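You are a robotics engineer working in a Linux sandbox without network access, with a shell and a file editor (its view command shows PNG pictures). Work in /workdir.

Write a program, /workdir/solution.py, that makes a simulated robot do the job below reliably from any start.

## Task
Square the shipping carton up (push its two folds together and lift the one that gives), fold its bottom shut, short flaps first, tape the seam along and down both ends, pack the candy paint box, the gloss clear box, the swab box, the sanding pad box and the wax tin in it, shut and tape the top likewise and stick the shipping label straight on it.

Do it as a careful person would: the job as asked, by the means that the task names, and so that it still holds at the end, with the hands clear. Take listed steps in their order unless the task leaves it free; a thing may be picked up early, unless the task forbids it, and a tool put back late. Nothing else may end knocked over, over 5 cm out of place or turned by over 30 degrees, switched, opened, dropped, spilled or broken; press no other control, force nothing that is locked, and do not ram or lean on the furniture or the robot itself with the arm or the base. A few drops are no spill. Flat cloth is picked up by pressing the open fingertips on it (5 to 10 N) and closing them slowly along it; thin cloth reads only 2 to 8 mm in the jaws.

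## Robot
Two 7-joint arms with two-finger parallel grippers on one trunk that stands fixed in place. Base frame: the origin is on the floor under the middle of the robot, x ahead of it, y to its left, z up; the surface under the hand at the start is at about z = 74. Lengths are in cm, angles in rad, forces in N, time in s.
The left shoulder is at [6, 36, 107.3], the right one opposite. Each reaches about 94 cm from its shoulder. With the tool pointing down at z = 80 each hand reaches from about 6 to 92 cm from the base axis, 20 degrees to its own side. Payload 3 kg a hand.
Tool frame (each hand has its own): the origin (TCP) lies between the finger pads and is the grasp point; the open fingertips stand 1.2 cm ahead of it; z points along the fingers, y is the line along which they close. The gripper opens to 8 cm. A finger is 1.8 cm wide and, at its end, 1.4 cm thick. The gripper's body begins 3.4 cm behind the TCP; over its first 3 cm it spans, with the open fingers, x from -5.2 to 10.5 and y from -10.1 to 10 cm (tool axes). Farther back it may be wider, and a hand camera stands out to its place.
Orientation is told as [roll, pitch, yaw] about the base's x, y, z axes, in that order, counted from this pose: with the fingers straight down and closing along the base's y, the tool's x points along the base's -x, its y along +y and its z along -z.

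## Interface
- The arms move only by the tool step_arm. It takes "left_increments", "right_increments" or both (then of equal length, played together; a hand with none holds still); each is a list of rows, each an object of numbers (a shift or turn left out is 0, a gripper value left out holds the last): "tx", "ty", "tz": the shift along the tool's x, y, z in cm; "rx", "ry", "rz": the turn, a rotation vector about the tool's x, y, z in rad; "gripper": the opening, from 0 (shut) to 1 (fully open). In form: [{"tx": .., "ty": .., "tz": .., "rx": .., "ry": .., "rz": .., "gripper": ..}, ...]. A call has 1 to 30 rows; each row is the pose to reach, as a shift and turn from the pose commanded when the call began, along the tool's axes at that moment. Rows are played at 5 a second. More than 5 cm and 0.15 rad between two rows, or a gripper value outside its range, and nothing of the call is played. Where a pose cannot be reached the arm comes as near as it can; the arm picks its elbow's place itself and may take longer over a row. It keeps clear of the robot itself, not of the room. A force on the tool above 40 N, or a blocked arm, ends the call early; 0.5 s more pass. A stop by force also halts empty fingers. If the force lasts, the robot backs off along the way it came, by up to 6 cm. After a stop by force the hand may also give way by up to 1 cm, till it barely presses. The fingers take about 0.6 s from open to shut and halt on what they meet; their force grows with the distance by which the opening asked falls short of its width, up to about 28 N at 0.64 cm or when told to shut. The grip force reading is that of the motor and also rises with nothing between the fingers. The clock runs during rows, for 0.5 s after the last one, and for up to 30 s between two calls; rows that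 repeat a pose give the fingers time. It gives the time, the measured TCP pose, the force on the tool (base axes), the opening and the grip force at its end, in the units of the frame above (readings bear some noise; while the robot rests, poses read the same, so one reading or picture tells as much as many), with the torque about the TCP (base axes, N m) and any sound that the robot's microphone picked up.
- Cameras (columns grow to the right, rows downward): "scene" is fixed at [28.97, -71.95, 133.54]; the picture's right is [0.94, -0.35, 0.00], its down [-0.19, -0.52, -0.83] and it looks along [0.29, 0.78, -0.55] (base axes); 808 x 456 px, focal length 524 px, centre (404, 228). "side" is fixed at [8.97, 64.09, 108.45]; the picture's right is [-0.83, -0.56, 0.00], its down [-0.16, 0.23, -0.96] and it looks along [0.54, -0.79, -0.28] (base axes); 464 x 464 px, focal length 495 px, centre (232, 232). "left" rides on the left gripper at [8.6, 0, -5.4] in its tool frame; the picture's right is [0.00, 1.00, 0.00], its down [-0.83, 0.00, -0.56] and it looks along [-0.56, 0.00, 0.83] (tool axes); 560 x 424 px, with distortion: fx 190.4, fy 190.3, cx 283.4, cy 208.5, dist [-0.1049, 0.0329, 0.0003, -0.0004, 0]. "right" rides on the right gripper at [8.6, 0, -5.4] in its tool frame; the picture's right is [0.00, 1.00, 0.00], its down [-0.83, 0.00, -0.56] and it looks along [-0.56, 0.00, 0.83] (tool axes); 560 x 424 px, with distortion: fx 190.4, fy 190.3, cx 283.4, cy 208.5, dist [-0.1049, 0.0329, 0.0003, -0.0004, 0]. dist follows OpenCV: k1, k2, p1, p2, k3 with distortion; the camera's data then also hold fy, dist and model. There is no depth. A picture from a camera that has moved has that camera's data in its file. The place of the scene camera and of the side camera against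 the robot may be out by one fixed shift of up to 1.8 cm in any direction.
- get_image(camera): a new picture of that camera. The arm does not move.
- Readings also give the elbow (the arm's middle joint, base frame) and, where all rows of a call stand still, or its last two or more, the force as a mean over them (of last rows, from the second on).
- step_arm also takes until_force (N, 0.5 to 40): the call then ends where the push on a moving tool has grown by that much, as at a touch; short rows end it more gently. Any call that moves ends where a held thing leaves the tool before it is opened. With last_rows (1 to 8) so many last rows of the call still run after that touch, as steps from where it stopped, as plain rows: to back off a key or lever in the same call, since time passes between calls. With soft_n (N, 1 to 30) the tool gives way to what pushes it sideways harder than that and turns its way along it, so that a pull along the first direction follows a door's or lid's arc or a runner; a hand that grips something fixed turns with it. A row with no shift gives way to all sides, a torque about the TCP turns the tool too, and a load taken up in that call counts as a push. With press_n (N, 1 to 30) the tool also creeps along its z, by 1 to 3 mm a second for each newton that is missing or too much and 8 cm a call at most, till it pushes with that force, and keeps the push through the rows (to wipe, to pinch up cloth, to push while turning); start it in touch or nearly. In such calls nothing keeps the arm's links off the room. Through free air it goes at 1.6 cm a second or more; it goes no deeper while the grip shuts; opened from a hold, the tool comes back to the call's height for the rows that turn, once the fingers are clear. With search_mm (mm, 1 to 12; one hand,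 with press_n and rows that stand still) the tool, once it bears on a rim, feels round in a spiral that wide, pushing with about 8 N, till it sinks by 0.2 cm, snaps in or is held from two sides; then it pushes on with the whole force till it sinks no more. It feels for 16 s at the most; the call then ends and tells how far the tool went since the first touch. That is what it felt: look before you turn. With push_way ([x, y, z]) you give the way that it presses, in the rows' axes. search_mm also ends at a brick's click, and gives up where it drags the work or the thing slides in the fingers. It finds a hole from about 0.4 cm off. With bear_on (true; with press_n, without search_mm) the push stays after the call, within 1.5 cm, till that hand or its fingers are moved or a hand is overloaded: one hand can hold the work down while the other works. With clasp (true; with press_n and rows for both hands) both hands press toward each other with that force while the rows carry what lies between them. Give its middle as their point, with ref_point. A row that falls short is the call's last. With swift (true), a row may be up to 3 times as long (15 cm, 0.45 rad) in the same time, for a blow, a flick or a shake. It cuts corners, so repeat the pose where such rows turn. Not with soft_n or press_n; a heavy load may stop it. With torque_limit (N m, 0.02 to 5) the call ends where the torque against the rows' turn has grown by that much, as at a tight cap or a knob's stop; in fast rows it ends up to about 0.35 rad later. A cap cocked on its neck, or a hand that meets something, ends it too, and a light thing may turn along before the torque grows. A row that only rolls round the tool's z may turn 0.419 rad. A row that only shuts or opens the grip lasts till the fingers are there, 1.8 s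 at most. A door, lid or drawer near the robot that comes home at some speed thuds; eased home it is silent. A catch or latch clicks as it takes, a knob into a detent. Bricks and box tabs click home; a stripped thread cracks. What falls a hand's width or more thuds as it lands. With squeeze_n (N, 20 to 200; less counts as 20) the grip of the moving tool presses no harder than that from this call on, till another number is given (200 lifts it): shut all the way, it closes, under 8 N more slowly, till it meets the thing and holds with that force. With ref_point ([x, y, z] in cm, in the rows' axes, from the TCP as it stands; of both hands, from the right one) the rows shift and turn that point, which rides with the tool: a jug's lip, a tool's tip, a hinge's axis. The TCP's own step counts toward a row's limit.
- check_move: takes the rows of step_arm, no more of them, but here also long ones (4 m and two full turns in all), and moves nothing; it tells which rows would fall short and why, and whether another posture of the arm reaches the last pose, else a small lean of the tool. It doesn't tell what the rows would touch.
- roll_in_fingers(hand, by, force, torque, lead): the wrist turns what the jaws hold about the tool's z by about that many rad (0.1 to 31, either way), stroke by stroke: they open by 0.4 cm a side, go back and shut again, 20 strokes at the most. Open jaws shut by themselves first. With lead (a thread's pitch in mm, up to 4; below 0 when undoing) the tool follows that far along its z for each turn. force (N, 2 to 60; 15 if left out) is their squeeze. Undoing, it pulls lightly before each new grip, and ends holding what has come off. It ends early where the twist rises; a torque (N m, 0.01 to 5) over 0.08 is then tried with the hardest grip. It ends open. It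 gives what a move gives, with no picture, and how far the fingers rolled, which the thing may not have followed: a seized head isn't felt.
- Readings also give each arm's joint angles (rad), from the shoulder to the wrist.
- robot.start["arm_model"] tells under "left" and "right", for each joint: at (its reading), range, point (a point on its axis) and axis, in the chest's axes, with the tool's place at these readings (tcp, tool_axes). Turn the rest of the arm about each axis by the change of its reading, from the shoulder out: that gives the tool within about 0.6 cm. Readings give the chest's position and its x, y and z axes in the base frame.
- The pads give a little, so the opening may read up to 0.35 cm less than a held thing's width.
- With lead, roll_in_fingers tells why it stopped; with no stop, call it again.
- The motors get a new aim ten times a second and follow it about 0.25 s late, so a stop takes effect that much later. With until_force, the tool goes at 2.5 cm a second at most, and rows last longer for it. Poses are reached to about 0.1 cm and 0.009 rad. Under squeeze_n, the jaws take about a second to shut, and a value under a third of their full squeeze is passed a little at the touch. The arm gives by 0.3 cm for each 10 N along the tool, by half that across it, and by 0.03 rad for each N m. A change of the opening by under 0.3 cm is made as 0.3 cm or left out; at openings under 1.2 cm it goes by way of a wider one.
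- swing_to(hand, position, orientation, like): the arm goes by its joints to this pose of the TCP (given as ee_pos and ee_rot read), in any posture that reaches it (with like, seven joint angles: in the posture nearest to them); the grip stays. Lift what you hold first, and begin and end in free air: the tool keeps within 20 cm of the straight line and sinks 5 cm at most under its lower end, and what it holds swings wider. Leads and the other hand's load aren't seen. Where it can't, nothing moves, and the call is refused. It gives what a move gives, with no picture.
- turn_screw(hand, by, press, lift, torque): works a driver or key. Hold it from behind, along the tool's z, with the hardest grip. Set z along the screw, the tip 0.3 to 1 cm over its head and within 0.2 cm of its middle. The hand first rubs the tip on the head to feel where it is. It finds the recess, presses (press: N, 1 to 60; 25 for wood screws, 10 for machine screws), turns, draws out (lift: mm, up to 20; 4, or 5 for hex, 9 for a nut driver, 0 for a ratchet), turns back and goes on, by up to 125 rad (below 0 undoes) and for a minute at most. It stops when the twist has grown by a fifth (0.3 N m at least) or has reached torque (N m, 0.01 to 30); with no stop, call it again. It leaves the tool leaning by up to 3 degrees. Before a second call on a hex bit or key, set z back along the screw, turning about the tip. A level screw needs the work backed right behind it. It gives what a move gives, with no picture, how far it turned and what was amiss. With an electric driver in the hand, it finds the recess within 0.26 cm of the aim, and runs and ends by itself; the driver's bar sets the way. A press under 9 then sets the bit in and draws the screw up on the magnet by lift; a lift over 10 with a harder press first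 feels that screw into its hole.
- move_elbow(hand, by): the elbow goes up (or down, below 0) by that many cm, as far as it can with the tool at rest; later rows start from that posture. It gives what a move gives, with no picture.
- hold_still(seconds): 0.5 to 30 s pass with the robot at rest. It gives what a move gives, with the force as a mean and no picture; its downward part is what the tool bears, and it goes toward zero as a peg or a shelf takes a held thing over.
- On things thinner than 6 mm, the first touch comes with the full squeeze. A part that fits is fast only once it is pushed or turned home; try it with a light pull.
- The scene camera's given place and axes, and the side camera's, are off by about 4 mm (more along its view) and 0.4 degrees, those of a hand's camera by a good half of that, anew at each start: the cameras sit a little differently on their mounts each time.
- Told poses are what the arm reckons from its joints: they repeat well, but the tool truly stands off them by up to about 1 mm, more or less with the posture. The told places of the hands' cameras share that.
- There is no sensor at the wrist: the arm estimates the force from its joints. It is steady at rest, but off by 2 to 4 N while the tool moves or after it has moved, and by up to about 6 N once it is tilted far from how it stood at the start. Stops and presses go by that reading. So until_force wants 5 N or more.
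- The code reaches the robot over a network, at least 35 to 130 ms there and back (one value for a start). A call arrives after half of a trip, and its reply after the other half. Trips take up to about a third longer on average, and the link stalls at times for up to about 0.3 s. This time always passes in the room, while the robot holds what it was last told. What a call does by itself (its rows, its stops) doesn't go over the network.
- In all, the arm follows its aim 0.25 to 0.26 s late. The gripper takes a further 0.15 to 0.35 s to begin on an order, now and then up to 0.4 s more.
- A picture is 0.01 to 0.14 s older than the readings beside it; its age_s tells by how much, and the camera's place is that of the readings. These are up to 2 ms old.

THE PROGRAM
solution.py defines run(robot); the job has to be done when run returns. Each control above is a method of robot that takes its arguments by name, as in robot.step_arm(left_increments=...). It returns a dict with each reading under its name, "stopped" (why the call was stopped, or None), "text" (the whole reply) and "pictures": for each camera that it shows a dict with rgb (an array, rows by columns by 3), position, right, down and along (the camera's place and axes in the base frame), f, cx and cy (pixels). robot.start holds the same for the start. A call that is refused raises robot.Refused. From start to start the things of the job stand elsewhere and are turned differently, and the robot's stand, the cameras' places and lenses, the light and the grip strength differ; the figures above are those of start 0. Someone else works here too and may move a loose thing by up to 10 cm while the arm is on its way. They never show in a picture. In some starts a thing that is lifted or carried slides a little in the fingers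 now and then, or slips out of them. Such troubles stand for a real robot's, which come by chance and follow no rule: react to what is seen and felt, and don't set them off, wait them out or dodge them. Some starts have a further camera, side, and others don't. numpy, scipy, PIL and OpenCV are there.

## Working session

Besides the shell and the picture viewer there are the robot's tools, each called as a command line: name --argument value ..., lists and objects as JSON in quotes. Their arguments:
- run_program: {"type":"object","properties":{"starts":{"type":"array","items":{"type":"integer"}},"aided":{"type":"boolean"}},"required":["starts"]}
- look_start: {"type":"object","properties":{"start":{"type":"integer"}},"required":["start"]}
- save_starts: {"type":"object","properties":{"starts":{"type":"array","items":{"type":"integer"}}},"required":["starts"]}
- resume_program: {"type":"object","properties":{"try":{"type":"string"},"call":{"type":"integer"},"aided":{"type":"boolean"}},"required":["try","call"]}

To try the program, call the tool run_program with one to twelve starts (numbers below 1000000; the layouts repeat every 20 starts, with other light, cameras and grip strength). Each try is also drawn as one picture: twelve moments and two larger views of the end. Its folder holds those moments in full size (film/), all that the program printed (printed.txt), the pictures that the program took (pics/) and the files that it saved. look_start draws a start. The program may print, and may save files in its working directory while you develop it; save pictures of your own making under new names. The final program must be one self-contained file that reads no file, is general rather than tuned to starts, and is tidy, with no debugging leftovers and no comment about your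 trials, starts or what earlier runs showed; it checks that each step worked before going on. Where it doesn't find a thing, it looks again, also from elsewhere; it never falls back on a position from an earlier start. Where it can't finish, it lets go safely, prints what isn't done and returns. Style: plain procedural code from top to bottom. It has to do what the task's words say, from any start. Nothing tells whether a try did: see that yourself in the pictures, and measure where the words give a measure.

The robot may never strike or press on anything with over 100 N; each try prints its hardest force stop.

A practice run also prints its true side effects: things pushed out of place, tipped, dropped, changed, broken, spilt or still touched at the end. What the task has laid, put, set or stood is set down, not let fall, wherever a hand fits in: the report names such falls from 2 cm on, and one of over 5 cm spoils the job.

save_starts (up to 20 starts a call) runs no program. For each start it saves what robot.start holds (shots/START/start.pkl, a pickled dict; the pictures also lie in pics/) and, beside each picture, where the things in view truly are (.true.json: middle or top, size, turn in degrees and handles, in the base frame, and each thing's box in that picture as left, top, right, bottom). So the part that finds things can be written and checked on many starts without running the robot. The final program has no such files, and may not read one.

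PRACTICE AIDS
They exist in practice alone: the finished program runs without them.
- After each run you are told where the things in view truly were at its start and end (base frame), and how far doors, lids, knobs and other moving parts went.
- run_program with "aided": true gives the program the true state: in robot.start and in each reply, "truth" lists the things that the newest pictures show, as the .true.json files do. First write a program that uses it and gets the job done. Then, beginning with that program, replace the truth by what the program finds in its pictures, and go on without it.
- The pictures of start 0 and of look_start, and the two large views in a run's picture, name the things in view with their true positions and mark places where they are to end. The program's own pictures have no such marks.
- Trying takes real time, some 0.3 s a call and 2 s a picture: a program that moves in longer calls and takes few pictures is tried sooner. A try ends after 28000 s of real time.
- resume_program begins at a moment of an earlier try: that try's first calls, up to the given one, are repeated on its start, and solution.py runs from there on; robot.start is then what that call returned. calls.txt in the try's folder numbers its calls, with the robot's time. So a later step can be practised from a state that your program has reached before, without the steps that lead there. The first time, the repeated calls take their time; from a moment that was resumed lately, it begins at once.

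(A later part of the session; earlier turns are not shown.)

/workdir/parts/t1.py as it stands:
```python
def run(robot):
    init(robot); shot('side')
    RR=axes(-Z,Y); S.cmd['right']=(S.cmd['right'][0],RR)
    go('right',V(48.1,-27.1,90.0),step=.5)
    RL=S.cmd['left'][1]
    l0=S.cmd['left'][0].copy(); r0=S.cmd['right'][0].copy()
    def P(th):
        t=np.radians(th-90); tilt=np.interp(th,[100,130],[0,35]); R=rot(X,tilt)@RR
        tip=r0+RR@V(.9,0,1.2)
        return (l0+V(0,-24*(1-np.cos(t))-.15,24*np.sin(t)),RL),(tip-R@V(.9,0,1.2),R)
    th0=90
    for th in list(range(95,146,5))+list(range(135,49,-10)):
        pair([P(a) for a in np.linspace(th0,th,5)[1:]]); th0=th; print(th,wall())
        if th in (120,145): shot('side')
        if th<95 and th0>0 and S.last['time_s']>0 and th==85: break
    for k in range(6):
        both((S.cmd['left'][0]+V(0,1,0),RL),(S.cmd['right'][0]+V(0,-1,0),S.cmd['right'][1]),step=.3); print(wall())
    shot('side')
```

```bash
cd /workdir; cat fin/a_head.py fin/b_move.py
```

```text
"""Set up a shipping carton, pack it, tape it shut and label it, with two arms.

Lengths are in cm and angles in degrees. A pose is (position, axes), the axes being the columns of a matrix.
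A carton's frame has the columns across (away from the robot), along (the seam, to the left) and up.
"""
from types import SimpleNamespace

import cv2
import numpy as np
from scipy.spatial.transform import Rotation

X, Y, Z = np.eye(3)
HANDS = ('left', 'right')
TABLE = 74.0
TIP = 1.2                    # fingertips ahead of the TCP
FINGER = 0.9                 # half the width of a finger

LONG, SHORT, WALL, FLAP, CARD = 24.0, 17.0, 10.1, 8.6, 0.35
HINGE_LONG, HINGE_SHORT = 12.15, 8.65    # from the carton's middle to the middle planes of its walls
TOP_INVERTED, TOP_UPRIGHT = 92.9, 84.5   # the shut flaps, with the carton on its open flaps and on its bottom

# The tape gun, from the middle of its handle: forward, towards the roll, and along the roll's axis.
GUN_GRIP, GUN_ROLLER = np.array([5.0, 0.0, 1.1]), np.array([23.4, -3.45, 0.0])
GUN_HEIGHT, LABEL_HEIGHT = 76.9, 81.5    # the lying gun's handle, and the label on its feeder

# The goods in the order of packing. They form a narrow stack that the short flaps can swing past.
# place: along, across and height above the carton's floor, then the hand's place across and its lean.
BOARD, FLOOR = 74.8, 74.7
GOODS = [SimpleNamespace(name=name, colour=colour, size=size, place=place) for name, colour, size, place in (
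    ('candy paint box', 'red', (10.4, 4.0, 3.8), (2.5, 2.9, -0.25, 2.9, 5)),
    ('gloss clear box', 'blue', (10.4, 4.0, 3.8), (-2.5, -2.2, -0.25, -3.45, -5)),
    ('swab box', 'green', (8.0, 4.5, 2.2), (0.3, 4.0, 3.7, 3.0, 0)),
    ('sanding pad box', 'yellow', (7.4, 5.2, 3.0), (-0.3, -4.1, 3.75, -3.0, 0)),
    ('wax tin', 'grey', (5.2, 5.2, 2.6), (0.3, 3.0, 5.95, 3.0, 0)))]

# Where there is room for both hands: for the flat carton, and for folding, packing and taping.
FLAT_SPOT = np.array([44.5, -15.0, TABLE])
STATION, STATION_YAW = np.array([51.0, -10.0, TABLE]), 10.0

# Arm postures (joint angles) from which the moves that follow stay within the joints' ranges.
POSTURES = {
    'left down': [0.09, 0.06, 0.03, 2.21, 0.0, 0.87, 0.12],
    'right down': [0.2, -0.02, 0.13, 2.07, 0.0, 1.1, 0.32],
    'left clasp': [0.49, 0.2, 0.08, 2.32, 1.76, 0.88, 0.68],
    'right clasp': [0.03, 0.06, -0.39, 2.44, 1.05, 1.45, 0.59],
    'left at front flap': [0.38, -0.5, 0.6, 2.7, -0.1, 0.7, -0.35],
    'right at back flap': [-0.3, 0.74, 0.75, 1.2, -0.4, 1.72, -1.35],
    'left on flaps': [0.47, -0.03, 0.2, 2.18, 0.38, 0.7, -0.89],
    'left over gun': [0.06, 0.61, 0.59, 1.63, 0.0, 1.32, -2.35],
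    'right at gun': [-2.08, 0.62, 1.4, 2.68, -2.1, 0.15, -1.92],
    'right taping high': [-1.9, 1.0, 1.4, 2.45, -1.9, -0.1, 1.3],
    'right taping low': [-1.74, 1.31, 1.18, 2.37, -2.36, -0.05, 1.56],
    'right at label': [-0.56, 0.08, 0.71, 2.51, -2.75, 0.4, 1.25],
    'right labelling': [-1.37, 1.3, 1.51, 2.53, -0.7, 0.7, -2.64],
}

state = SimpleNamespace()


class Trouble(Exception):
    """A step that did not work."""


# ---------------------------------------------------------------- geometry

def sin(degrees):
    return np.sin(np.radians(degrees))


def cos(degrees):
    return np.cos(np.radians(degrees))


def unit(vector):
    return np.asarray(vector, float) / np.linalg.norm(vector)


def rot(axis, degrees):
    return Rotation.from_rotvec(unit(axis) * np.radians(degrees)).as_matrix()


def axes(z, x):
    """Tool axes with the fingers along z and the camera towards x."""
    z = unit(z)
    x = unit(x - z * (x @ z))
    return np.column_stack([x, np.cross(z, x), z])


DOWN = axes(-Z, -X)


def at_height(point, z):
    return np.array([point[0], point[1], z])


def shifted(pose, by):
    return pose[0] + by, pose[1]


def tip_at(point, turn, edge=0):
    """The pose that puts the fingertips (edge: -1 or 1 for their edges along the tool's x) at a point."""
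    return point - turn @ [edge * FINGER, 0, TIP], turn


def between(start, end, share):
    twist = Rotation.from_matrix(start[1].T @ end[1]).as_rotvec()
    return start[0] + (end[0] - start[0]) * share, start[1] @ Rotation.from_rotvec(twist * share).as_matrix()


def apart(one, other):
    """The distance (cm) and the turn (rad) between two poses."""
    return np.linalg.norm(other[0] - one[0]), Rotation.from_matrix(one[1].T @ other[1]).magnitude()


# ---------------------------------------------------------------- moving the arms

def measured(hand):
    turn = Rotation.from_euler('xyz', state.last[hand + '_ee_rot']).as_matrix()
    return np.array(state.last[hand + '_ee_pos']), turn @ DOWN


def force(hand):
    return np.array(state.last[hand + '_wrist_force'])


def opening(hand):
    return state.last[hand + '_gripper_width']


def take_reply(reply):
    state.last = reply
    state.heard += ' '.join(line for line in reply['text'].split('\n') if line.startswith('heard'))


def rows_through(waypoints, step, turn):
    """Fill a list of {hand: pose} with poses in between, so that no row is longer than step and turn."""
    rows, now = [], dict(state.aim)
    for goal in waypoints:
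        gaps = [apart(now[hand], pose) for hand, pose in goal.items()]
        count = max(1, int(np.ceil(max(max(far / step, twist / turn) for far, twist in gaps) - 1e-6)))
        rows += [{hand: between(now[hand], pose, k / count) for hand, pose in goal.items()}
                 for k in range(1, count + 1)]
        now.update(goal)
    return rows


def follow(waypoints, grip=None, step=4.0, turn=0.14, may_stop=False, **options):
    """Move one hand or both through waypoints, with the fingers opened to grip (cm). True if they got there."""
    rows = rows_through(waypoints, step, turn)
    for first in range(0, len(rows), 30):
        part, increments = rows[first:first + 30], {}
        for hand in part[0]:
            origin, frame = state.aim[hand]
            increments[hand + '_increments'] = []
            for row in part:
                values = [*frame.T @ (row[hand][0] - origin), *Rotation.from_matrix(frame.T @ row[hand][1]).as_rotvec()]
                increment = dict(zip(('tx', 'ty', 'tz', 'rx', 'ry', 'rz'), map(float, values)))
                if grip is not None:
                    increment['gripper'] = float(min(1.0, grip / 8))
                increments[hand + '_increments'].append(increment)
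        take_reply(state.robot.step_arm(**increments, **options))
        state.aim.update(part[-1])
        stop = state.last['stopped']
        if stop or 'out of reach' in state.last['text']:
            LOG('!!', stop, [line[:230] for line in state.last['text'].split('\n') if 'out of reach' in line])
            state.aim.update({hand: measured(hand) for hand in part[0]})
            if not stop and all(np.less(apart(state.aim[hand], pose), (1.5, 0.1)).all() for hand, pose in part[-1].items()):
                continue
            if may_stop:
                return False
            raise Trouble('a move ended early: ' + (stop or 'out of reach'))
    return True


def move(hand, pose, **options):
    return follow([{hand: pose}], **options)


def shift(hand, by, **options):
    return move(hand, shifted(state.aim[hand], by), **options)


def shift_both(left, right, **options):
    return follow([{'left': shifted(state.aim['left'], left), 'right': shifted(state.aim['right'], right)}], **options)


def move_exactly(hand, pose, **options):
    """Move through free air, then take out what earlier touches have left between aim and pose."""
    move(hand, pose, **options)
    state.aim[hand] = measured(hand)
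    move(hand, pose)


def set_grip(hand, width):
    follow([{hand: state.aim[hand]}] * 7, grip=width, may_stop=True)


def wait(seconds):
    take_reply(state.robot.hold_still(seconds=seconds))


def arm_pose(hand, joints):
    """The tool's pose at these joint angles, and its Jacobian (shifts in units of 30 cm)."""
    model = state.arms[hand]
    turn, offset, points, hinges = np.eye(3), np.zeros(3), [], []
    for point, axis, angle in zip(np.array(model['point']), np.array(model['axis']), joints - model['at']):
        points.append(turn @ point + offset)
        hinges.append(turn @ axis)
        joint = rot(axis, np.degrees(angle))
        offset, turn = offset + turn @ (point - joint @ point), turn @ joint
    tcp = turn @ model['tcp'] + offset
    jacobian = np.vstack([np.cross(hinges, tcp - np.array(points)).T / 30, np.transpose(hinges)])
    tool = Rotation.from_matrix(turn @ np.transpose(model['tool_axes'])).as_matrix()
    return (tcp + state.last['chest position'], tool), jacobian


def joints_for(hand, joints, position, turn=None):
    """Joint angles near the given ones that bring the tool to a position and, if given, to these axes."""
    low, high = np.transpose(state.arms[hand]['range'])
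    joints = np.array(joints, float)
    for _ in range(40):
        (tcp, tool), jacobian = arm_pose(hand, joints)
        error = (position - tcp) / 30
        if turn is not None:
            error = np.r_[error, Rotation.from_matrix(turn @ tool.T).as_rotvec()]
        jacobian = jacobian[:len(error)]
        change = jacobian.T @ np.linalg.solve(jacobian @ jacobian.T + 2e-3 * np.eye(len(error)), error)
        largest = np.abs(change).max()
        joints = np.clip(joints + change * min(1, 0.3 / (largest + 1e-9)), low + 0.08, high - 0.08)
        if largest < 1e-3:
            break
    return joints


def swing(hand, pose, joints):
    orientation = Rotation.from_matrix(pose[1] @ DOWN.T).as_euler('xyz')
    take_reply(state.robot.swing_to(hand=hand, position=pose[0].tolist(), orientation=orientation.tolist(),
                                    like=joints.tolist()))
    state.aim[hand] = measured(hand)
    if state.last['stopped']:
        raise Trouble('a swing ended early: ' + state.last['stopped'])


def travel(hand, pose, posture, rise=0.0, roll=0.0):
    """Go by the joints to a pose in a named posture (its last joint turned on by roll), on an arc rise high."""
    start, origin = np.array(state.last[hand + '_joint angles']), measured(hand)[0]
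    end = joints_for(hand, np.array(POSTURES[f'{hand} {posture}']) + np.radians(roll) * np.eye(7)[6], *pose)
    hops = max(1, int(np.ceil(np.abs(end - start).max() / 0.8)))
    for share in np.arange(1, hops) / hops:
        place = origin + (pose[0] - origin) * share + Z * rise * sin(180 * share)
        joints = joints_for(hand, start + (end - start) * share, place)
        try:
            swing(hand, arm_pose(hand, joints)[0], joints)
        except state.robot.Refused:
            LOG('!! hop refused', hand, posture)
            continue
    swing(hand, pose, end)


def park(hand, rise=4.0):
    """Bring a hand to its own side, fingers down, clear of the work."""
    travel(hand, (np.array([48.0, 36.0 if hand == 'left' else -44.0, 106.0]), DOWN), 'down', rise)
```

```bash
cd /workdir; cat fin/c_look.py parts/c_stub.py fin/dev.py fin/tc.py fin/t1.py
```

```text
# ---------------------------------------------------------------- matching outlines in the hand cameras' pictures

def ramp(values, low, high):
    return np.clip((values - low) / (high - low), 0, 1)


# How much a pixel is of a colour, from the logarithms of red / green, blue / green and its brightness.
COLOURS = {
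    'card': lambda r, b, light: ramp(r - b, 0.17, 0.33) * ramp(r, 0.0, 0.08),
    'red': lambda r, b, light: ramp(r + b, 0.12, 0.4) * ramp(r, 0.1, 0.25),
    'blue': lambda r, b, light: ramp(b - r, 0.15, 0.45) * ramp(b, 0.0, 0.1),
    'green': lambda r, b, light: ramp(-r, 0.26, 0.38) * ramp(-b, 0.0, 0.1),
    'yellow': lambda r, b, light: ramp(-b - 1.5 * np.abs(r - 0.08), 0.25, 0.5),
    'grey': lambda r, b, light: ramp(np.hypot(r, b), 0.2, 0.1),
    'white': lambda r, b, light: ramp(np.hypot(r, b), 0.2, 0.12) * ramp(light, -0.2, 0.25),
}


def log_colours(picture):
    return np.log(cv2.GaussianBlur(picture['rgb'].astype(np.float32), (0, 0), 0.7) + 4)


def grey_of(picture):
    """The colour that a camera gives the grey body of its own hand."""
    return np.median(log_colours(picture)[380:420, 100:460], axis=(0, 1))


def view_from(picture, grey, width):
    """A picture's true colours, the part that the hand (open by width) leaves free, and the camera's pose."""
    red, green, blue = np.moveaxis(log_colours(picture) - grey, 2, 0)
    rows, columns = np.indices(red.shape)
    free = (rows < 256) | (rows < 352) & (np.abs(columns - picture['cx']) < 9 * width - 6)
    return SimpleNamespace(lens=picture, colours=(red - green, blue - green, (red + green + blue) / 3),
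                           free=free.astype(np.float32), position=np.array(picture['position']),
                           frame=np.column_stack([picture['right'], picture['down'], picture['along']]))


def look(hand):
    picture = state.robot.get_image(camera=hand)['pictures'][hand]
    KEEP(hand, picture)
    return view_from(picture, state.grey[hand], opening(hand))


def on_screen(view, points):
    """Where points fall on the plane one unit in front of the camera."""
    local = (points - view.position) @ view.frame
    return local[..., :2] / np.maximum(local[..., 2:], 0.5)


def sample(view, image, points):
    """An image's values where the camera sees these points (an array of n x m x 3), 0 outside it."""
    lens, flat = view.lens, on_screen(view, points)
    squared = (flat ** 2).sum(axis=-1, keepdims=True)
    bent = flat * (1 + lens['dist'][0] * squared + lens['dist'][1] * squared ** 2)
    pixels = np.clip(bent * [lens['f'], lens['fy']] + [lens['cx'], lens['cy']], -9, 9999)
    return cv2.remap(image, pixels.astype(np.float32), None, cv2.INTER_LINEAR)


def prism(outline, low, high):
    """The faces of an upright prism."""
    bottom, top = (np.array([[*corner, z] for corner in outline]) for z in (low, high))
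    return [bottom, top] + [np.array([bottom[k - 1], bottom[k], top[k], top[k - 1]]) for k in range(len(outline))]


def block(half_x, half_y, low, high, x=0.0):
    return prism([(x - half_x, -half_y), (x + half_x, -half_y), (x + half_x, half_y), (x - half_x, half_y)], low, high)


def drum(radius, low, high, x=0.0, y=0.0):
    return prism([(x + radius * cos(angle), y + radius * sin(angle)) for angle in range(0, 360, 15)], low, high)


def placed(points, places):
    """Points (n x 3) turned and shifted to each of the places (x, y, yaw)."""
    x, y, yaw = np.atleast_2d(places).T[..., None]
    u, v, w = points.T
    return np.stack([x + u * cos(yaw) - v * sin(yaw), y + u * sin(yaw) + v * cos(yaw), w + 0 * x], axis=-1)


def outline(view, faces, place, spacing):
    """Points on the outline of the faces as the camera sees them at a place, and the way outward from each."""
    eye = rot(Z, -place[2]) @ (view.position - [place[0], place[1], 0])
    edges = {tuple(sorted((tuple(face[k - 1]), tuple(face[k])))) for face in faces for k in range(len(face))}
    points, normals = [], []
    for start, end in np.array(sorted(edges)):
        count = int(np.ceil(np.linalg.norm(end - start) / spacing))
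        points += [start + (end - start) * (k + 0.5) / count for k in range(count)] * 2
        normal = unit(np.cross(end - start, start - eye))
        normals += [normal] * count + [-normal] * count
    points, normals = np.array(points), np.array(normals)
    probes = on_screen(view, placed(points + normals * 0.01, place)[0])
    covered = np.zeros(len(points), bool)
    for face in faces:
        corners = on_screen(view, placed(face, place)[0])
        sides, spokes = np.roll(corners, -1, axis=0) - corners, probes[:, None] - corners
        turns = sides[:, 0] * spokes[..., 1] - sides[:, 1] * spokes[..., 0]
        covered |= (turns > 0).all(axis=1) | (turns < 0).all(axis=1)
    return points[~covered], normals[~covered]


def contrast(view, image, points, normals, places, depth):
    """For each place, how many of the outline's points have the colour inside them and not outside."""
    total = []
    for some in np.array_split(places, 1 + len(places) // 2000):
        step = sum(sample(view, image, placed(points - normals * gap, some))
                   - sample(view, image, placed(points + normals * gap, some)) for gap in (depth / 2.5, depth)) / 2
        total.append((step * sample(view, view.free, placed(points, some))).sum(axis=1))
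    return np.concatenate(total)


def match(views, colour, faces, guess, reach, turn, step=1.0):
    """The place (x, y, yaw), within reach and turn of a guess, where the faces' outline fits a colour's edges best,
    and the share of that outline which shows there."""
    images = [COLOURS[colour](*view.colours).astype(np.float32) for view in views]
    radius = max(np.hypot(face[:, 0], face[:, 1]).max() for face in faces)
    place, shifts, turns = np.array(guess, float), int(reach / step), int(np.radians(turn) * radius / step)
    while step > 0.03:
        grid = np.mgrid[-shifts:shifts + 1, -shifts:shifts + 1, -turns:turns + 1].reshape(3, -1).T
        places = place + grid * [step, step, np.degrees(step / radius)]
        outlines = [outline(view, faces, place, radius / 12) for view in views]
        score = sum(contrast(view, image, *edge, places, max(1.5 * step, 0.4))
                    for view, image, edge in zip(views, images, outlines))
        place, step, shifts, turns = places[score.argmax()], step / 2, 2, 2 if turn else 0
    count = sum(len(points) for points, _ in outlines)
    shown = sum(sample(view, view.free, placed(points, place)).sum() for view, (points, _) in zip(views, outlines))
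    return place, score.max() / max(shown, 0.7 * count)


# ---------------------------------------------------------------- the shapes of things

FLAT_SHAPE = block(13.65, 20.65, TABLE, TABLE + 0.7)
GUN_SHAPE = block(7.0, 1.1, GUN_HEIGHT - 1.5, GUN_HEIGHT + 1.5) + drum(3.6, GUN_HEIGHT + 2.4, GUN_HEIGHT + 2.5, 12.6, 2.56)
LABEL_SHAPE = block(5.7, 3.8, LABEL_HEIGHT, LABEL_HEIGHT)[:1]


def lying_shape(angle):
    """The carton on one long wall, its short walls raised by angle."""
    lean = np.array([-cos(angle), sin(angle)]) * HINGE_SHORT
    corners = [side * np.array([HINGE_LONG + CARD / 2, 0]) + level * (lean + [0, CARD / 2]) + [0, TABLE + CARD / 2 + lean[1]]
               for side, level in ((-1, -1), (1, -1), (1, 1), (-1, 1))]
    return [face[:, [2, 0, 1]] for face in prism(corners, -13.65, 13.65)]


def standing_shape(top, short, long):
    """The standing carton with its upper short and long flaps folded inward by these angles."""
    faces = block(HINGE_SHORT + 0.1, HINGE_LONG + 0.1, TABLE, top - 0.2)
    for out, half, hinge, drop, angle in ((X, 11.9, HINGE_SHORT, 0.2, long), (Y, 8.2, HINGE_LONG, 0.55, short)):
        for side in (out, -out):
            root, wide = side * (hinge + 0.15) + Z * (top - drop), np.cross(Z, side) * half
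            end = root + FLAP * (Z * cos(angle) - side * sin(angle))
            faces.append(np.array([root - wide, root + wide, end + wide, end - wide]))
    return faces


def good_shape(good, base=BOARD):
    length, width, height = good.size
    if length == width:
        return drum(width / 2, base + height - 0.3, base + height)
    return block(length / 2, width / 2, base, base + height)


# ---------------------------------------------------------------- looking (stub)
CAMERA = 8.6     # the hand camera's place along the tool's x

def view_pose(target, side, back, height):
    """Fingers down, with the camera back from the target towards side."""
    return at_height(target + side * (back - CAMERA), height), axes(-Z, side)

def picture(hand, tag=''):
    import pickle
    pic = SHOT(hand)
    state.count = getattr(state, 'count', 0) + 1
    pickle.dump(dict(pic=pic, truth=state.truth, tool=measured(hand), tag=tag, hand=hand), open(f'v{state.count:03d}_{tag}_{hand}.pkl', 'wb'))
    return pic

def find_flat():
    picture('right', 'flat')
    return TRUE_FLAT()

def views_of(middle, yaw, height, tag, posture=False):
    frame = rot(Z, yaw)
    poses = {hand: view_pose(middle, frame @ unit([-0.6, side, 0]), 22, height) for hand, side in zip(HANDS, (1, -1))}
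    if posture:
        for hand, side in zip(HANDS, (1, -1)):
            travel(hand, poses[hand], 'down', roll=-50, rise=3)
    follow([poses], grip=8)
    return [picture(hand, tag) for hand in HANDS]

def find_carton(middle, yaw, height, tag, posture=False):
    views_of(middle, yaw, height, tag, posture)
    SHOT()
    LOG(tag, WALLS(), FLAPS(), QQ('left'), QQ('right'))
    return TRUE_CARTON()


def find_gun():
    picture('right', 'gun'); g = TR()['red tape gun']
    return np.array(g['handles'][0]), rot(Z, g['yaw'])

def measure_gun():
    picture('right', 'heldgun'); g = TR()['red tape gun']; p, R = measured('right')
    h = R.T @ (np.array(g['handles'][0]) - p); d = R.T @ (np.array(g['centre']) - p) - h
    u = unit([d[0], 0, d[2]]); v = -Y; h[1] = 0
    state.gun = h, np.column_stack([u, v, np.cross(u, v)])
    LOG('gun', np.degrees(np.arctan2(u[2], u[0])), -state.gun[1].T @ h, d @ v, opening('right'))

def find_good(good):
    picture('left', 'good'); t = TR().get(good.name)
    if not t: SHOT(); t = TR()[good.name]
    return at_height(t['centre'], BOARD + good.size[2]), -80 if 'tin' in good.name else (t['yaw'] + 90) % 180 - 90

def find_label():
    picture('right', 'label'); t = TR()['shipping label']; e = rot(Z, t['yaw'] + 90) @ X
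    return np.array(t['centre']) - e * 5.7, e

import builtins
def LOG(*a):
    with open('log.txt','a') as f: builtins.print(*[np.round(x,2).tolist() if isinstance(x,(np.ndarray,float)) else x for x in a],file=f)
def TR(): return {t['name']:t for t in (state.last.get('truth') if state.last is not state.shot_at else state.truth) or []}
def SHOT(cam='scene'):
    r=state.robot.get_image(camera=cam); state.truth=r.get('truth'); state.shot_at=state.last; return r['pictures'][cam]
def QQ(h): return np.round(state.last[h+'_joint angles'],2).tolist()
def FF(): return f"L{state.last['left_wrist_force']} R{state.last['right_wrist_force']}"
def WALLS():
    T=TR(); c=T.get('shipping carton',{})
    w=[t['now'] if 'back' not in n else round(180-t['now'],1) for n,t in T.items() if n.endswith('wall')]
    return f"th {w[:1]} c {c.get('centre')} yaw {c.get('yaw')} tilt {c.get('tilt')} {FF()}"
def FLAPS():
    return ' '.join(f"{n[16:].replace(' flap','').replace('bottom','B').replace('top','T').replace('front','f').replace('back','b').replace('left','l').replace('right','r').replace(' ','')}={t['now']}" for n,t in sorted(TR().items()) if 'flap' in n)
def INIT(robot):
    state.robot,state.last,state.heard,state.shot_at,state.truth=robot,robot.start,'',None,None
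    state.arms=robot.start.get('arm_model',ARM0); state.aim={h:measured(h) for h in HANDS}
def TRUE_FLAT():
    c=TR()['shipping carton']; return at_height(np.array(c['centre'])+rot(Z,c['yaw'])@X*8.5,TABLE),c['yaw']+90
def TRUE_CARTON():
    T=TR(); W={n.split()[2]:np.array(t['centre']) for n,t in T.items() if n.endswith('wall')}; c=T.get('shipping carton')
    if 'left' in W and 'right' in W:
        d=W['left']-W['right']; d*=np.sign(d[1]); return at_height((W['left']+W['right'])/2,TABLE),np.degrees(np.arctan2(-d[0],d[1]))
    if c and 'back' in W: return at_height((W['back']+c['centre'])/2,TABLE),(c['yaw']+180)%180-90
    return None,None
def run(robot):
    import traceback
    try: main(robot)
    except Exception as e:
        LOG('EXC',' < '.join(f'{f.name}:{f.line[:60]}' for f in traceback.extract_tb(e.__traceback__)[::-1][:4]),repr(e))
        LOG(' | '.join(l for l in state.last['text'].split('\n') if not l.startswith(('time_s','chest','left_ft','right_ft','left_grip','right_grip','left_elb','right_elb'))))
def WHERE(middle,yaw):
    p,R=measured('right'); return rot(Z,yaw).T@(p+R@(state.gun[0]+state.gun[1]@GUN_ROLLER)-middle)
def SLIP():
    g=TR().get('red tape gun')
    if not g: return '?'
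    p,R=measured('right'); return np.round(state.gun[1].T@(R.T@(np.array(g['centre'])-p)-state.gun[0])-[9.38,1.69,0],1)
def LAB(middle,yaw):
    t=TR().get('shipping label')
    return t and f"{np.round(rot(Z,yaw).T@(np.array(t['centre'])-middle),1).tolist()} yaw {t['yaw']} tilt {t['tilt']} z {t['foot_top_z']} {FF()}"
def close(top, far):
    tag = 'B' if top > 90 else 'T'
    middle, yaw = find_carton(STATION, 10, top + 23, tag + 'open', True)
    fold_short_flaps(at_height(middle, top), yaw, far)
    middle, yaw = find_carton(STATION, 10, top + 23, tag + 'short')
    fold_long_flaps(at_height(middle, top), yaw)
    middle, yaw = find_carton(STATION, 10, top + 23, tag + 'long', True)
    rest = take_gun()
    tape_seam(at_height(middle, top), yaw)
    put_gun_back(rest)
    return find_carton(STATION, 10, top + 23, tag + 'taped', True)

def main(robot):
    INIT(robot)
    follow([{'right': view_pose(FLAT_SPOT, -X, 9, 108), 'left': (np.array([52., 30, 105]), DOWN)}])
    middle, yaw = find_flat(); LOG('flat', middle, yaw)
    slide_flat(middle, yaw)
    follow([{'right': view_pose(FLAT_SPOT, -X, 9, 108), 'left': (np.array([48., 22, 105]), axes(-Z, Y))}])
    middle, yaw = find_flat(); LOG('flat', middle, yaw)
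    corner = prise_open(middle)
    overfold(corner, 50, 4.5)
    middle, yaw = find_carton(corner + Y * 12, 0, 112, 'lying', True)
    stand_up(middle, yaw)
    middle, yaw = close(TOP_INVERTED, 149)
    turn_over(middle, yaw)
    middle, yaw = find_carton(STATION, 10, 108, 'upright', True)
    move('right', (np.array([48., -45, 105]), DOWN))
    for good in GOODS:
        travel('left', view_pose(np.array([49., 19.5, 74]), -X, 10, 100), 'down')
        pack(good, at_height(middle, FLOOR), yaw)
    middle, yaw = close(TOP_UPRIGHT, 125)
    move('right', view_pose(np.array([69., -28, 74]), -X, 8, 98))
    take_label()
    stick_label(at_height(middle, TOP_UPRIGHT), yaw)
    find_carton(STATION, 10, 108, 'done', True)
```

```bash
cd /workdir; cat fin/d_square.py fin/e_flaps.py
```

```text
# ---------------------------------------------------------------- carrying the carton between both hands

def clasp_poses(middle, frame, half):
    """Both hands' fingertips half from middle along the frame's y, cameras towards its z."""
    frame = frame @ rot(Y, -10)
    return {hand: tip_at(middle + frame @ [0, side * half, FINGER], frame @ axes([0, -side * cos(15), -sin(15)], Z), 1)
            for hand, side in zip(HANDS, (1, -1))}


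def pinch(way):
    """How hard the hands push towards each other."""
    return (force('left') - force('right')) @ way / 2


def clasp(middle, frame):
    """Close both hands on the carton's short walls. Gives their half distance."""
    follow([clasp_poses(middle, frame, 14.5)], grip=3.6)
    follow([clasp_poses(middle, frame, 13.0)], step=1.0)
    idle, half = pinch(frame[:, 1]), 12.15
    while half > 11.3:
        follow([clasp_poses(middle, frame, half)], step=0.5)
        LOG('clasp', half, pinch(frame[:, 1]) - idle)
        if pinch(frame[:, 1]) - idle > 8:
            return half
        half -= 0.1
    raise Trouble('the carton was not between the hands')


def carry(start, goal, height):
    """Clasp the carton at start, roll it at a height and set it down at goal (both poses of the clasp)."""
    half = clasp(*start)
    raised = [(at_height(middle, height), frame) for middle, frame in (start, goal)]
    follow([clasp_poses(*raised[0], half)], step=2)
    follow([clasp_poses(*between(*raised, share), half) for share in np.linspace(0, 1, 17)[1:]])
    LOG('rolled', QQ('left'), QQ('right'), FF())
    follow([clasp_poses(goal[0] + Z, goal[1], half)], step=2)
    follow([clasp_poses(*goal, half)], step=0.4)
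    LOG('down', FF())
    follow([clasp_poses(*goal, 14.5)], step=1)


# ---------------------------------------------------------------- squaring the carton up

def slide_flat(middle, yaw):
    """Press the fingertips of both hands on the flat carton and slide it to where its folds can be reached."""
    def hands(share, above=0.0):
        place, frame = middle + (FLAT_SPOT - middle) * share, rot(Z, yaw * (1 - share))
        return {hand: tip_at(place + frame @ [-2.0, along, height[hand] + above], frame @ axes(-Z, Y))
                for hand, along in (('left', 14.0), ('right', -10.0))}

    height = {hand: 1.3 for hand in HANDS}
    follow([hands(0, 12)], grip=4.4)
    follow([hands(0, 1)], step=2.5)
    idle = {hand: force(hand)[2] for hand in HANDS}
    for _ in range(8):
        follow([hands(0)], step=0.4)
        light = [hand for hand in HANDS if force(hand)[2] - idle[hand] < 5]
        if not light:
            break
        height.update({hand: height[hand] - 0.13 for hand in light})
    LOG('slide', height, FF())
    follow([hands(share) for share in np.linspace(0, 1, 6)[1:]], step=0.7, turn=0.04)
    shift_both(Z * 8, Z * 8)


def tube(corner, angle, lean):
    """The lying carton, opened by angle and leaning on its lower right corner: its left fold, the way up its
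    short walls and the way out of the right one."""
    up = Z * sin(angle - lean) - Y * cos(angle - lean)
    return corner + LONG * (Y * cos(lean) + Z * sin(lean)), up, np.cross(X, up)


def leaning(tilt):
    """Fingers that close along x and point down, the wrist leaning to the left by tilt."""
    return rot(X, -tilt) @ axes(-Z, Y)


def prise_open(middle):
    """Push the folds together, lift the right one, and crease the walls so far that they stay half open."""
    first = middle + [0, (SHORT - LONG) / 2, CARD]
    last = first - Y * 10

    def hands(angle, squeeze, corner):
        tilt = np.interp(angle, [38, 100], [0, 42])
        rise = max(2.2 * sin(tilt), 11.4 * sin(tilt) - 4.6 * cos(tilt) + 0.8)    # keeps the camera off the table
        fold, up, out = tube(corner, angle, np.degrees(np.arcsin(rise / LONG)))
        heel = max(0.0, 1 - angle / 25)                                          # keeps the hand off the tape roll
        left = fold + Y * (CARD * sin(angle) * (1 - tilt / 42) - squeeze) - Z * 0.15
        right = corner + up * SHORT + out * CARD + Y * squeeze - Z * (0.4 - 0.3 * heel)
        return {'left': tip_at(left, leaning(tilt), -1), 'right': tip_at(right, rot(Y, -5.5 * heel) @ leaning(0), 1)}

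    follow([{hand: shifted(pose, Z * 8) for hand, pose in hands(2, -1.0, first).items()}], grip=4.4)
    follow([hands(2, -1.0, first)], step=1.5)
    idle, squeeze = pinch(Y), 0.1
    while True:
        follow([hands(2, squeeze, first)], step=0.3)
        push = pinch(Y) - idle
        if push > 26:
            break
        squeeze += min(0.3, (29 - push) * 0.02)
        if squeeze > 1.6:
            raise Trouble('the folds were not between the hands')
    LOG('pinch', push, squeeze, WALLS())
    for angles in (np.linspace(2, 10, 9), np.linspace(10, 60, 22), np.linspace(60, 100, 13)):
        follow([hands(angle, np.interp(angle, [6, 20, 40], [squeeze, 0.3, 0.1]),
                      first + (last - first) * np.interp(angle, [22, 60], [0, 1])) for angle in angles[1:]])
        LOG('open', angles[-1], WALLS())
    wait(3)
    follow([hands(angle, 0.1, last) for angle in np.linspace(100, 50, 15)[1:]])
    LOG('back', WALLS())
    shift('left', Y + Z * 0.3, step=1)
    shift('left', Z * 5, step=2)
    LOG('free', WALLS())
    return last


def overfold(corner, start, seconds):
    """Take the half open carton by its short walls and hold it far past square, so that it springs back to square."""
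    def hands(angle, squeeze=0.1, slid=0.0):
        share = min(1.0, (angle - 50) / 40)
        fold, up, out = tube(corner + Y * slid, angle, max(0.0, angle - 90))
        left = fold + up * (6.4 + share) - out * (CARD - squeeze)
        right = corner + up * SHORT + out * CARD + Y * (squeeze + slid) - Z * (0.4 + share)
        return {'left': tip_at(left, leaning(10 + 42 * share), -1),
                'right': tip_at(right, leaning(-np.interp(angle, [90, 135], [0, 42])), 1)}

    follow([{'left': shifted(hands(start)['left'], Y + Z), 'right': hands(start)['right']}], step=2)
    follow([hands(start)], step=0.5)
    follow([hands(angle) for angle in np.arange(start, 90, 2.5)])
    follow([hands(angle, 0.2, np.interp(angle, [105, 134], [0, 4])) for angle in np.linspace(90, 134, 23)])
    LOG('over', WALLS())
    wait(seconds)
    follow([hands(angle, 0.2, 4) for angle in np.linspace(134, 98, 16)[1:]])
    LOG('98', WALLS())
    shift_both(Y * 1.5 + Z * 0.3, -Y * 8, step=0.5)
    shift_both(Z * 16, Z * 12)
    LOG('rest', WALLS())


def reach_for_clasp(middle, frame):
    """Bring both hands beside the carton, above where they will clasp it."""
    above = at_height(middle, 104)
    for hand, pose in clasp_poses(above, rot(Z, yaw_of(frame)), 21).items():
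        travel(hand, pose, 'clasp', rise=3)
    follow([clasp_poses(above - Z * 7, frame, 17)], grip=3.6)
    LOG('reach', QQ('left'), QQ('right'))


def yaw_of(frame):
    return np.degrees(np.arctan2(-frame[0, 1], frame[1, 1]))


def stand_up(middle, yaw):
    """Roll the lying carton on to its top flaps at the station."""
    frame = rot(Z, yaw)
    grasp = at_height(middle, TABLE + CARD + SHORT / 2) - frame[:, 0] * 0.85
    reach_for_clasp(grasp, frame)
    goal = rot(Z, STATION_YAW) @ rot(Y, 90)
    carry((grasp, frame), (at_height(STATION, 88.5), goal), 96)
    follow([clasp_poses(at_height(STATION, 96), goal, 18)])
    follow([clasp_poses(at_height(STATION, 104), rot(Z, STATION_YAW), 21)])


def turn_over(middle, yaw):
    """Roll the carton twice, from its open flaps on to its bottom."""
    grasp, frame = at_height(middle, 88.5), rot(Z, yaw) @ rot(Y, 90)
    reach_for_clasp(grasp, frame)
    lying = np.array([44.0, -11.0, TABLE + CARD + SHORT / 2])
    carry((grasp, frame), (lying, np.eye(3)), 95)
    grasp = lying + [88.5 - TOP_INVERTED + 8.3, 0, 5.05]
    follow([clasp_poses(grasp + Z * 3, frame, 14.5) for frame in (np.eye(3), rot(Y, 90))])
    frame = rot(Z, STATION_YAW)
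    carry((grasp, rot(Y, 90)), (STATION + frame @ [-5.05, 0, 8.3], frame), 96)
    follow([clasp_poses(at_height(STATION, 102), frame, 20)])


# ---------------------------------------------------------------- folding the flaps

def folding(hinge, inward, camera, angle, clear=0.0):
    """The pose of a wide open hand whose one finger pushes a flap, folded inward by angle."""
    along, back = inward * sin(angle) + Z * cos(angle), Z * sin(angle) - inward * cos(angle)
    fingers, sideways = inward * sin(20) - Z * cos(20), inward * cos(20) + Z * sin(20)
    tip = hinge + along * 4.2 + back * (CARD / 2 + 0.7 * abs(sideways @ back) + clear)
    return tip - sideways * 4.7 - fingers * TIP, axes(fingers, camera)


def raised(poses, by):
    return {hand: shifted(pose, Z * by) for hand, pose in poses.items()}


def fold_short_flaps(middle, yaw, as_far_as):
    """Fold both short flaps far into the carton and hold them there, so that they stay level."""
    across, along, _ = rot(Z, yaw).T

    def hands(angle, clear=0.0):
        return {hand: folding(middle + along * side * HINGE_LONG - Z * 0.55, -along * side, -across, angle, clear)
                for hand, side in zip(HANDS, (1, -1))}

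    follow([raised(hands(0, 2), 12)], grip=8)
    follow([hands(0, 2)], step=2)
    follow([hands(angle) for angle in np.linspace(0, as_far_as, 26)])
    LOG('short', FF(), QQ('left'), QQ('right'))
    wait(8)
    follow([hands(angle) for angle in np.linspace(as_far_as, 55, 10)[1:]])
    follow([raised(hands(55), 14)])


def fold_long_flaps(middle, yaw):
    """Fold both long flaps down and hold them there, so that they stay half shut."""
    across, along, _ = rot(Z, yaw).T

    def hands(angle, clear=0.0, aside=0.0):
        return {hand: shifted(folding(middle - across * side * HINGE_SHORT - Z * 0.2, across * side, along * side,
                                      angle, clear), along * side * aside) for hand, side in zip(HANDS, (1, -1))}

    for hand, posture in zip(HANDS, ('at front flap', 'at back flap')):
        travel(hand, raised(hands(0, 2, 20), 12)[hand], posture)
    follow([raised(hands(0, 2, 18), 2)], grip=8)
    follow([hands(0, 2)], step=2.5)
    follow([hands(angle) for angle in np.linspace(0, 90, 19)])
    LOG('long', FF(), QQ('left'), QQ('right'))
    wait(8)
    follow([hands(angle) for angle in np.linspace(90, 25, 8)[1:]])
    follow([raised(hands(25, 0, 18), 2), raised(hands(25, 0, 22), 12)])
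```

```bash
cd /workdir; cat fin/f_tape.py fin/g_pack.py fin/h_label.py; cat tmp/vt.py; cat tmp/show.py; ls runs | tail -15
```

```text
# ---------------------------------------------------------------- taping

def holding_gun(origin, frame):
    """The right hand's pose that puts the gun at this pose."""
    offset, inner = state.gun
    turn = frame @ inner.T
    return origin - turn @ offset, turn


def rolling(point, along, lean):
    """The right hand's pose with the gun's roller at a point and its handle trailing by lean."""
    forward, to_roll = along * sin(lean) - Z * cos(lean), -along * cos(lean) - Z * sin(lean)
    frame = np.column_stack([forward, to_roll, np.cross(forward, to_roll)])
    return holding_gun(point - frame @ GUN_ROLLER, frame)


def take_gun():
    """Pick the tape gun up by the front of its handle. Gives the pose in which it lay."""
    grip = axes([sin(35), 0, -cos(35)], X)
    state.gun = -grip.T @ GUN_GRIP, grip.T
    park('left')
    travel('right', (np.array([46.5, -48.0, 94.0]), grip), 'at gun', rise=8)
    rest = find_gun()
    move('right', shifted(holding_gun(*rest), Z * 8), grip=4.4)
    rest = find_gun()
    move('right', holding_gun(*rest), step=1.5)
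    set_grip('right', 0)
    shift('right', Z * 12, step=1)
    measure_gun()
    return rest


def put_gun_back(rest):
    travel('right', shifted(holding_gun(*rest), Z * 14), 'at gun', rise=8)
    measure_gun()
    move('right', shifted(holding_gun(*rest), -Z * 0.1), step=0.8, may_stop=True)
    set_grip('right', 4.4)
    shift('right', Z * 12, step=2)
    park('right', 8)


def tape_seam(middle, yaw):
    """Hold the flaps shut and run the tape up the right wall, along the seam and down the left wall."""
    across, along, _ = rot(Z, yaw).T
    high = middle[2] > (TOP_INVERTED + TOP_UPRIGHT) / 2
    midway = 12 if high else 0

    def gun(way, height, lean):
        return rolling(middle + along * way + Z * height, along, lean)

    def hop(*place):
        move_exactly('right', gun(*place), step=1, turn=0.1)

    def roll_on(start, end, towards, newtons, settle=8):
        state.aim['right'] = gun(*start)
        count = int(max(np.hypot(*np.subtract(end, start)[:2]) / 0.7, abs(end[2] - start[2]) / 3.5)) + 1
        places = [start] * settle + list(np.linspace(start, end, count + 1)[1:])
        follow([{'right': gun(*place)} for place in places], press_n=newtons,
               push_way=(state.aim['right'][1].T @ towards).tolist())
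        LOG(end, WHERE(middle, yaw), state.heard, FF(), SLIP(), FLAPS()); state.heard = ''

    travel('right', gun(-19, 3, 45), 'taping high' if high else 'taping low', rise=8)
    measure_gun()
    holding = axes(-Z * cos(23) - along * sin(23), along)
    travel('left', tip_at(middle + along * 9.5 + Z * 14, holding), 'on flaps')
    move('left', tip_at(middle + along * 9.5 + Z * 7, holding), grip=5.6)
    move('left', tip_at(middle + along * 9.5 - Z * 0.3, holding), step=1)
    move('right', gun(-15, -3, 45))
    hop(-13.9, -3, 45)
    roll_on((-13.9, -3, 45), (-13.9, -0.4, 45), along, 5)
    for place in (-14.6, 0, 45), (-13.4, 1.8, 30), (-11.4, 1.6, 17):
        hop(*place)
    roll_on((-11.4, 1.6, 17), (-3, 1.6, midway), -Z, 6)
    shift('left', Z * 1.5, step=0.5)
    shift('left', along * 3 + Z * 8)
    move('left', (np.array([62.0, 42.0, 112.0]), holding))
    roll_on((-3, 1.6, midway), (11.3, 1.6, -45), -Z, 6, 1)
    for place in (11.5, 2.6, -45), (14, 1.6, -60), (14, -0.5, -72):
        hop(*place)
    holding, spot = axes(-Z - across / 2, across), middle + along * 9 + across * 6
    travel('left', tip_at(spot + across * 10 + along * 6 + Z * 8, holding), 'over gun')
    move('left', tip_at(spot + Z * 2, holding), grip=0)
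    move('left', tip_at(spot - Z * 0.5, holding), step=0.5)
    roll_on((14, -0.5, -72), (14, -5.5, -72), -along, 5)
    hop(14.6, -5.5, -72)
    hop(14.4, -5.5, -36)
    roll_on((14.4, -5.5, -36), (14.4, -5.55, -36), -along, 5)
    hop(15, -5.5, -40)
    shift('left', Z * 3)
    shift('left', across * 10 + along * 6 + Z * 6)
    park('left')
    follow([{'right': gun(*place)} for place in ((16, 6, -40), (-3, 7, 5), (-19, 7, 40))])


# ---------------------------------------------------------------- packing

def pack(good, middle, yaw):
    """Take one of the goods from above and set it down at its place in the carton."""
    across, along, _ = rot(Z, yaw).T
    length, width, height = good.size
    way, over, base, hand_over, tilt = good.place
    side = 1 if over >= 0 else -1
    off_centre, depth = hand_over - over, min(1.2, height - 1.7)

    def taking(top, turn, above=0.0):
        forward = rot(Z, turn) @ X
        return top + forward * off_centre + Z * (above - depth), axes(-Z, -side * forward)

    def setting(share, above):
        lean = rot(across, tilt * share)
        foot = middle + along * way * share + across * (over + (side * 2.65 - hand_over) * (1 - share)) + Z * (base + above + width / 2 * abs(sin(tilt * share)))
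        return foot + lean @ (across * off_centre + Z * (height - depth)), lean @ axes(-Z, -side * across)

    top, turn = find_good(good)
    travel('left', taking(top, turn, 20), 'down', roll=turn + 90 * (side - 1))
    move('left', taking(top, turn, 6), grip=width + 2.4)
    top, turn = find_good(good)
    move('left', taking(top, turn), step=1.5)
    set_grip('left', 0)
    LOG(good.name, opening('left'))
    shift('left', Z * 3, step=1.5)
    move('left', (at_height(state.aim['left'][0], 99), state.aim['left'][1]))
    over_carton = at_height(setting(0, 0)[0], 99), setting(0, 0)[1]
    move('left', over_carton)
    picture('left', 'held')
    move('left', setting(0, 7.5 - base / 2), step=2)
    ok = follow([{'left': setting(1, above)} for above in (4.2 - base / 2, 0.5, 0.05)], step=0.8, until_force=8, may_stop=True)
    f = FF()
    set_grip('left', width + 0.5)
    shift('left', -state.aim['left'][1][:, 2] * 2.5, step=1)
    move('left', setting(0, 7.5 - base / 2), step=2)
    move('left', over_carton)
    picture('left', 'packed')
    g = TR().get(good.name, {}); d = np.array(g.get('centre', middle)) - middle
    LOG(ok, f, '->', np.array([d @ along, d @ across, d[2]]), g.get('yaw'), g.get('tilt'), WALLS())


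# ---------------------------------------------------------------- the label

def pinching(forward, pitch):
    """Fingers that point forward and down by pitch, one above the other."""
    return axes(forward * cos(pitch) - Z * sin(pitch), np.cross(forward, Z))


def take_label():
    """Pinch the label's free end and peel it off the feeder."""
    edge, forward = find_label()
    turn = pinching(forward, 36)
    travel('right', (edge - forward * 8 + Z * 10, turn), 'at label', rise=5)
    move('right', (edge - forward * 3 + Z * 0.6, turn), grip=4.4, step=2)
    picture('right', 'nearlabel')
    move('right', (edge + forward * 0.9 + Z * 0.6, turn), step=0.8)
    move('right', (edge + forward + Z * 1.1, turn), grip=1.6, step=0.2)
    set_grip('right', 0)
    follow([{'right': shifted(state.aim['right'], -forward * back + Z * up)} for back, up in ((4, 4), (6, 14))], step=0.6)
    picture('right', 'heldlabel')


def stick_label(middle, yaw):
    """Lay the label down beside the seam, free end first, and press it on."""
    across, along, _ = rot(Z, yaw).T
    end = middle + along * 3.3 - across * 4.3

    def laying(slope, above=0.0):
        return end + 10.4 * (Z * sin(slope) - along * cos(slope)) + Z * above, pinching(along, 40)

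    travel('right', laying(50, 5), 'labelling')
    picture('right', 'laylabel')
    follow([{'right': laying(50, 0.8)}] + [{'right': laying(slope)} for slope in np.linspace(46, 12.5, 8)], step=0.5)
    SHOT(); LOG('laid', LAB(middle, yaw))
    pressing = axes(-Z * cos(23) - along * sin(23), along)
    travel('left', tip_at(end + along * 2 + Z * 10, pressing), 'on flaps')
    move('left', tip_at(end - along * 2 + Z * 1.5, pressing), grip=2.8)
    move('left', tip_at(end - along * 2 + Z * 0.1, pressing), step=0.4)
    set_grip('right', 0.8)
    shift('right', -along * 3 + Z * 0.6, step=0.3)
    shift('right', -along * 12 + Z * 10)
    SHOT(); LOG('free', LAB(middle, yaw))
    for way in (1.2, 4.2, 7.2, 10.2):
        shift('left', Z * 1.5)
        move('left', tip_at(end - along * way + Z * 1.2, pressing))
        move('left', tip_at(end - along * way + Z * 0.05, pressing), step=0.4)
        LOG('dab', FF())
    shift('left', Z * 3)
    shift('left', Z * 12 + along * 20)
    SHOT(); LOG('end', LAB(middle, yaw))


exec(open('/workdir/tmp/ld.py').read())
import time,json
from show import show
from vis import loadpic,project
LAY=pickle.load(open('/workdir/tmp/layouts.pkl','rb'))
def grey_for(s,h): return grey_of(loadpic(f'/workdir/shots/{s}/pics/000_{h}.png'))
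def ld(f,w=8):
    d=pickle.load(open(f,'rb')); s=int(f.split('_start')[1].split('/')[0])
    v=view_from(d['pic'],d['grey'] if 'grey' in d else grey_for(s,d['hand']),d.get('width',w)); v.T={t['name']:t for t in d['truth'] or []}; v.d=d; return v
def draw(v,faces,place,colour=None):
    im=v.lens['rgb'].copy()
    if colour: im=(im*(0.35+0.65*COLOURS[colour](*v.colours)[...,None])).astype(np.uint8)
    P,_=outline(v,faces,place,0.3)
    for u in project(v.lens,placed(P,place)[0]):
        if 0<=u[0]<559 and 0<=u[1]<423: im[int(round(u[1])),int(round(u[0]))]=(255,0,255)
    return im
def true_flat(T):
    c=T['shipping carton']; return np.r_[(np.array(c['centre'])+rot(Z,c['yaw'])@X*8.5)[:2],c['yaw']+90]
def true_carton(T):
    W={n.split()[2]:np.array(t['centre']) for n,t in T.items() if n.endswith('wall')}; c=T.get('shipping carton')
    if 'left' in W and 'right' in W:
        d=W['left']-W['right']; d*=np.sign(d[1]); return np.r_[((W['left']+W['right'])/2)[:2],np.degrees(np.arctan2(-d[0],d[1]))]
    if c and 'back' in W: return np.r_[((W['back']+c['centre'])/2)[:2],(c['yaw']+180)%180-90]
    return np.full(3,np.nan)
import pickle,glob,sys,numpy as np,cv2
from PIL import Image
def show(ims,cols=3,out='tmp/m.png',crop=None):
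    ims=[np.ascontiguousarray(i[:crop] if crop else i) for i in ims]
    while len(ims)%cols: ims.append(ims[0]*0)
    Image.fromarray(np.vstack([np.hstack(ims[i:i+cols]) for i in range(0,len(ims),cols)])).save(out)
if __name__=='__main__':
    fs=[f for a in sys.argv[1:] for f in sorted(glob.glob(a))]; print(fs)
    show([pickle.load(open(f,'rb'))['pic']['rgb'] for f in fs],crop=370)
041_start15
042_start0
043_start0
043_start7
044_start7
045_start7
046_start4
047_start4
048_start4
049_start4
050_start4
051_start4
052_start4
053_start4
054_start4
```

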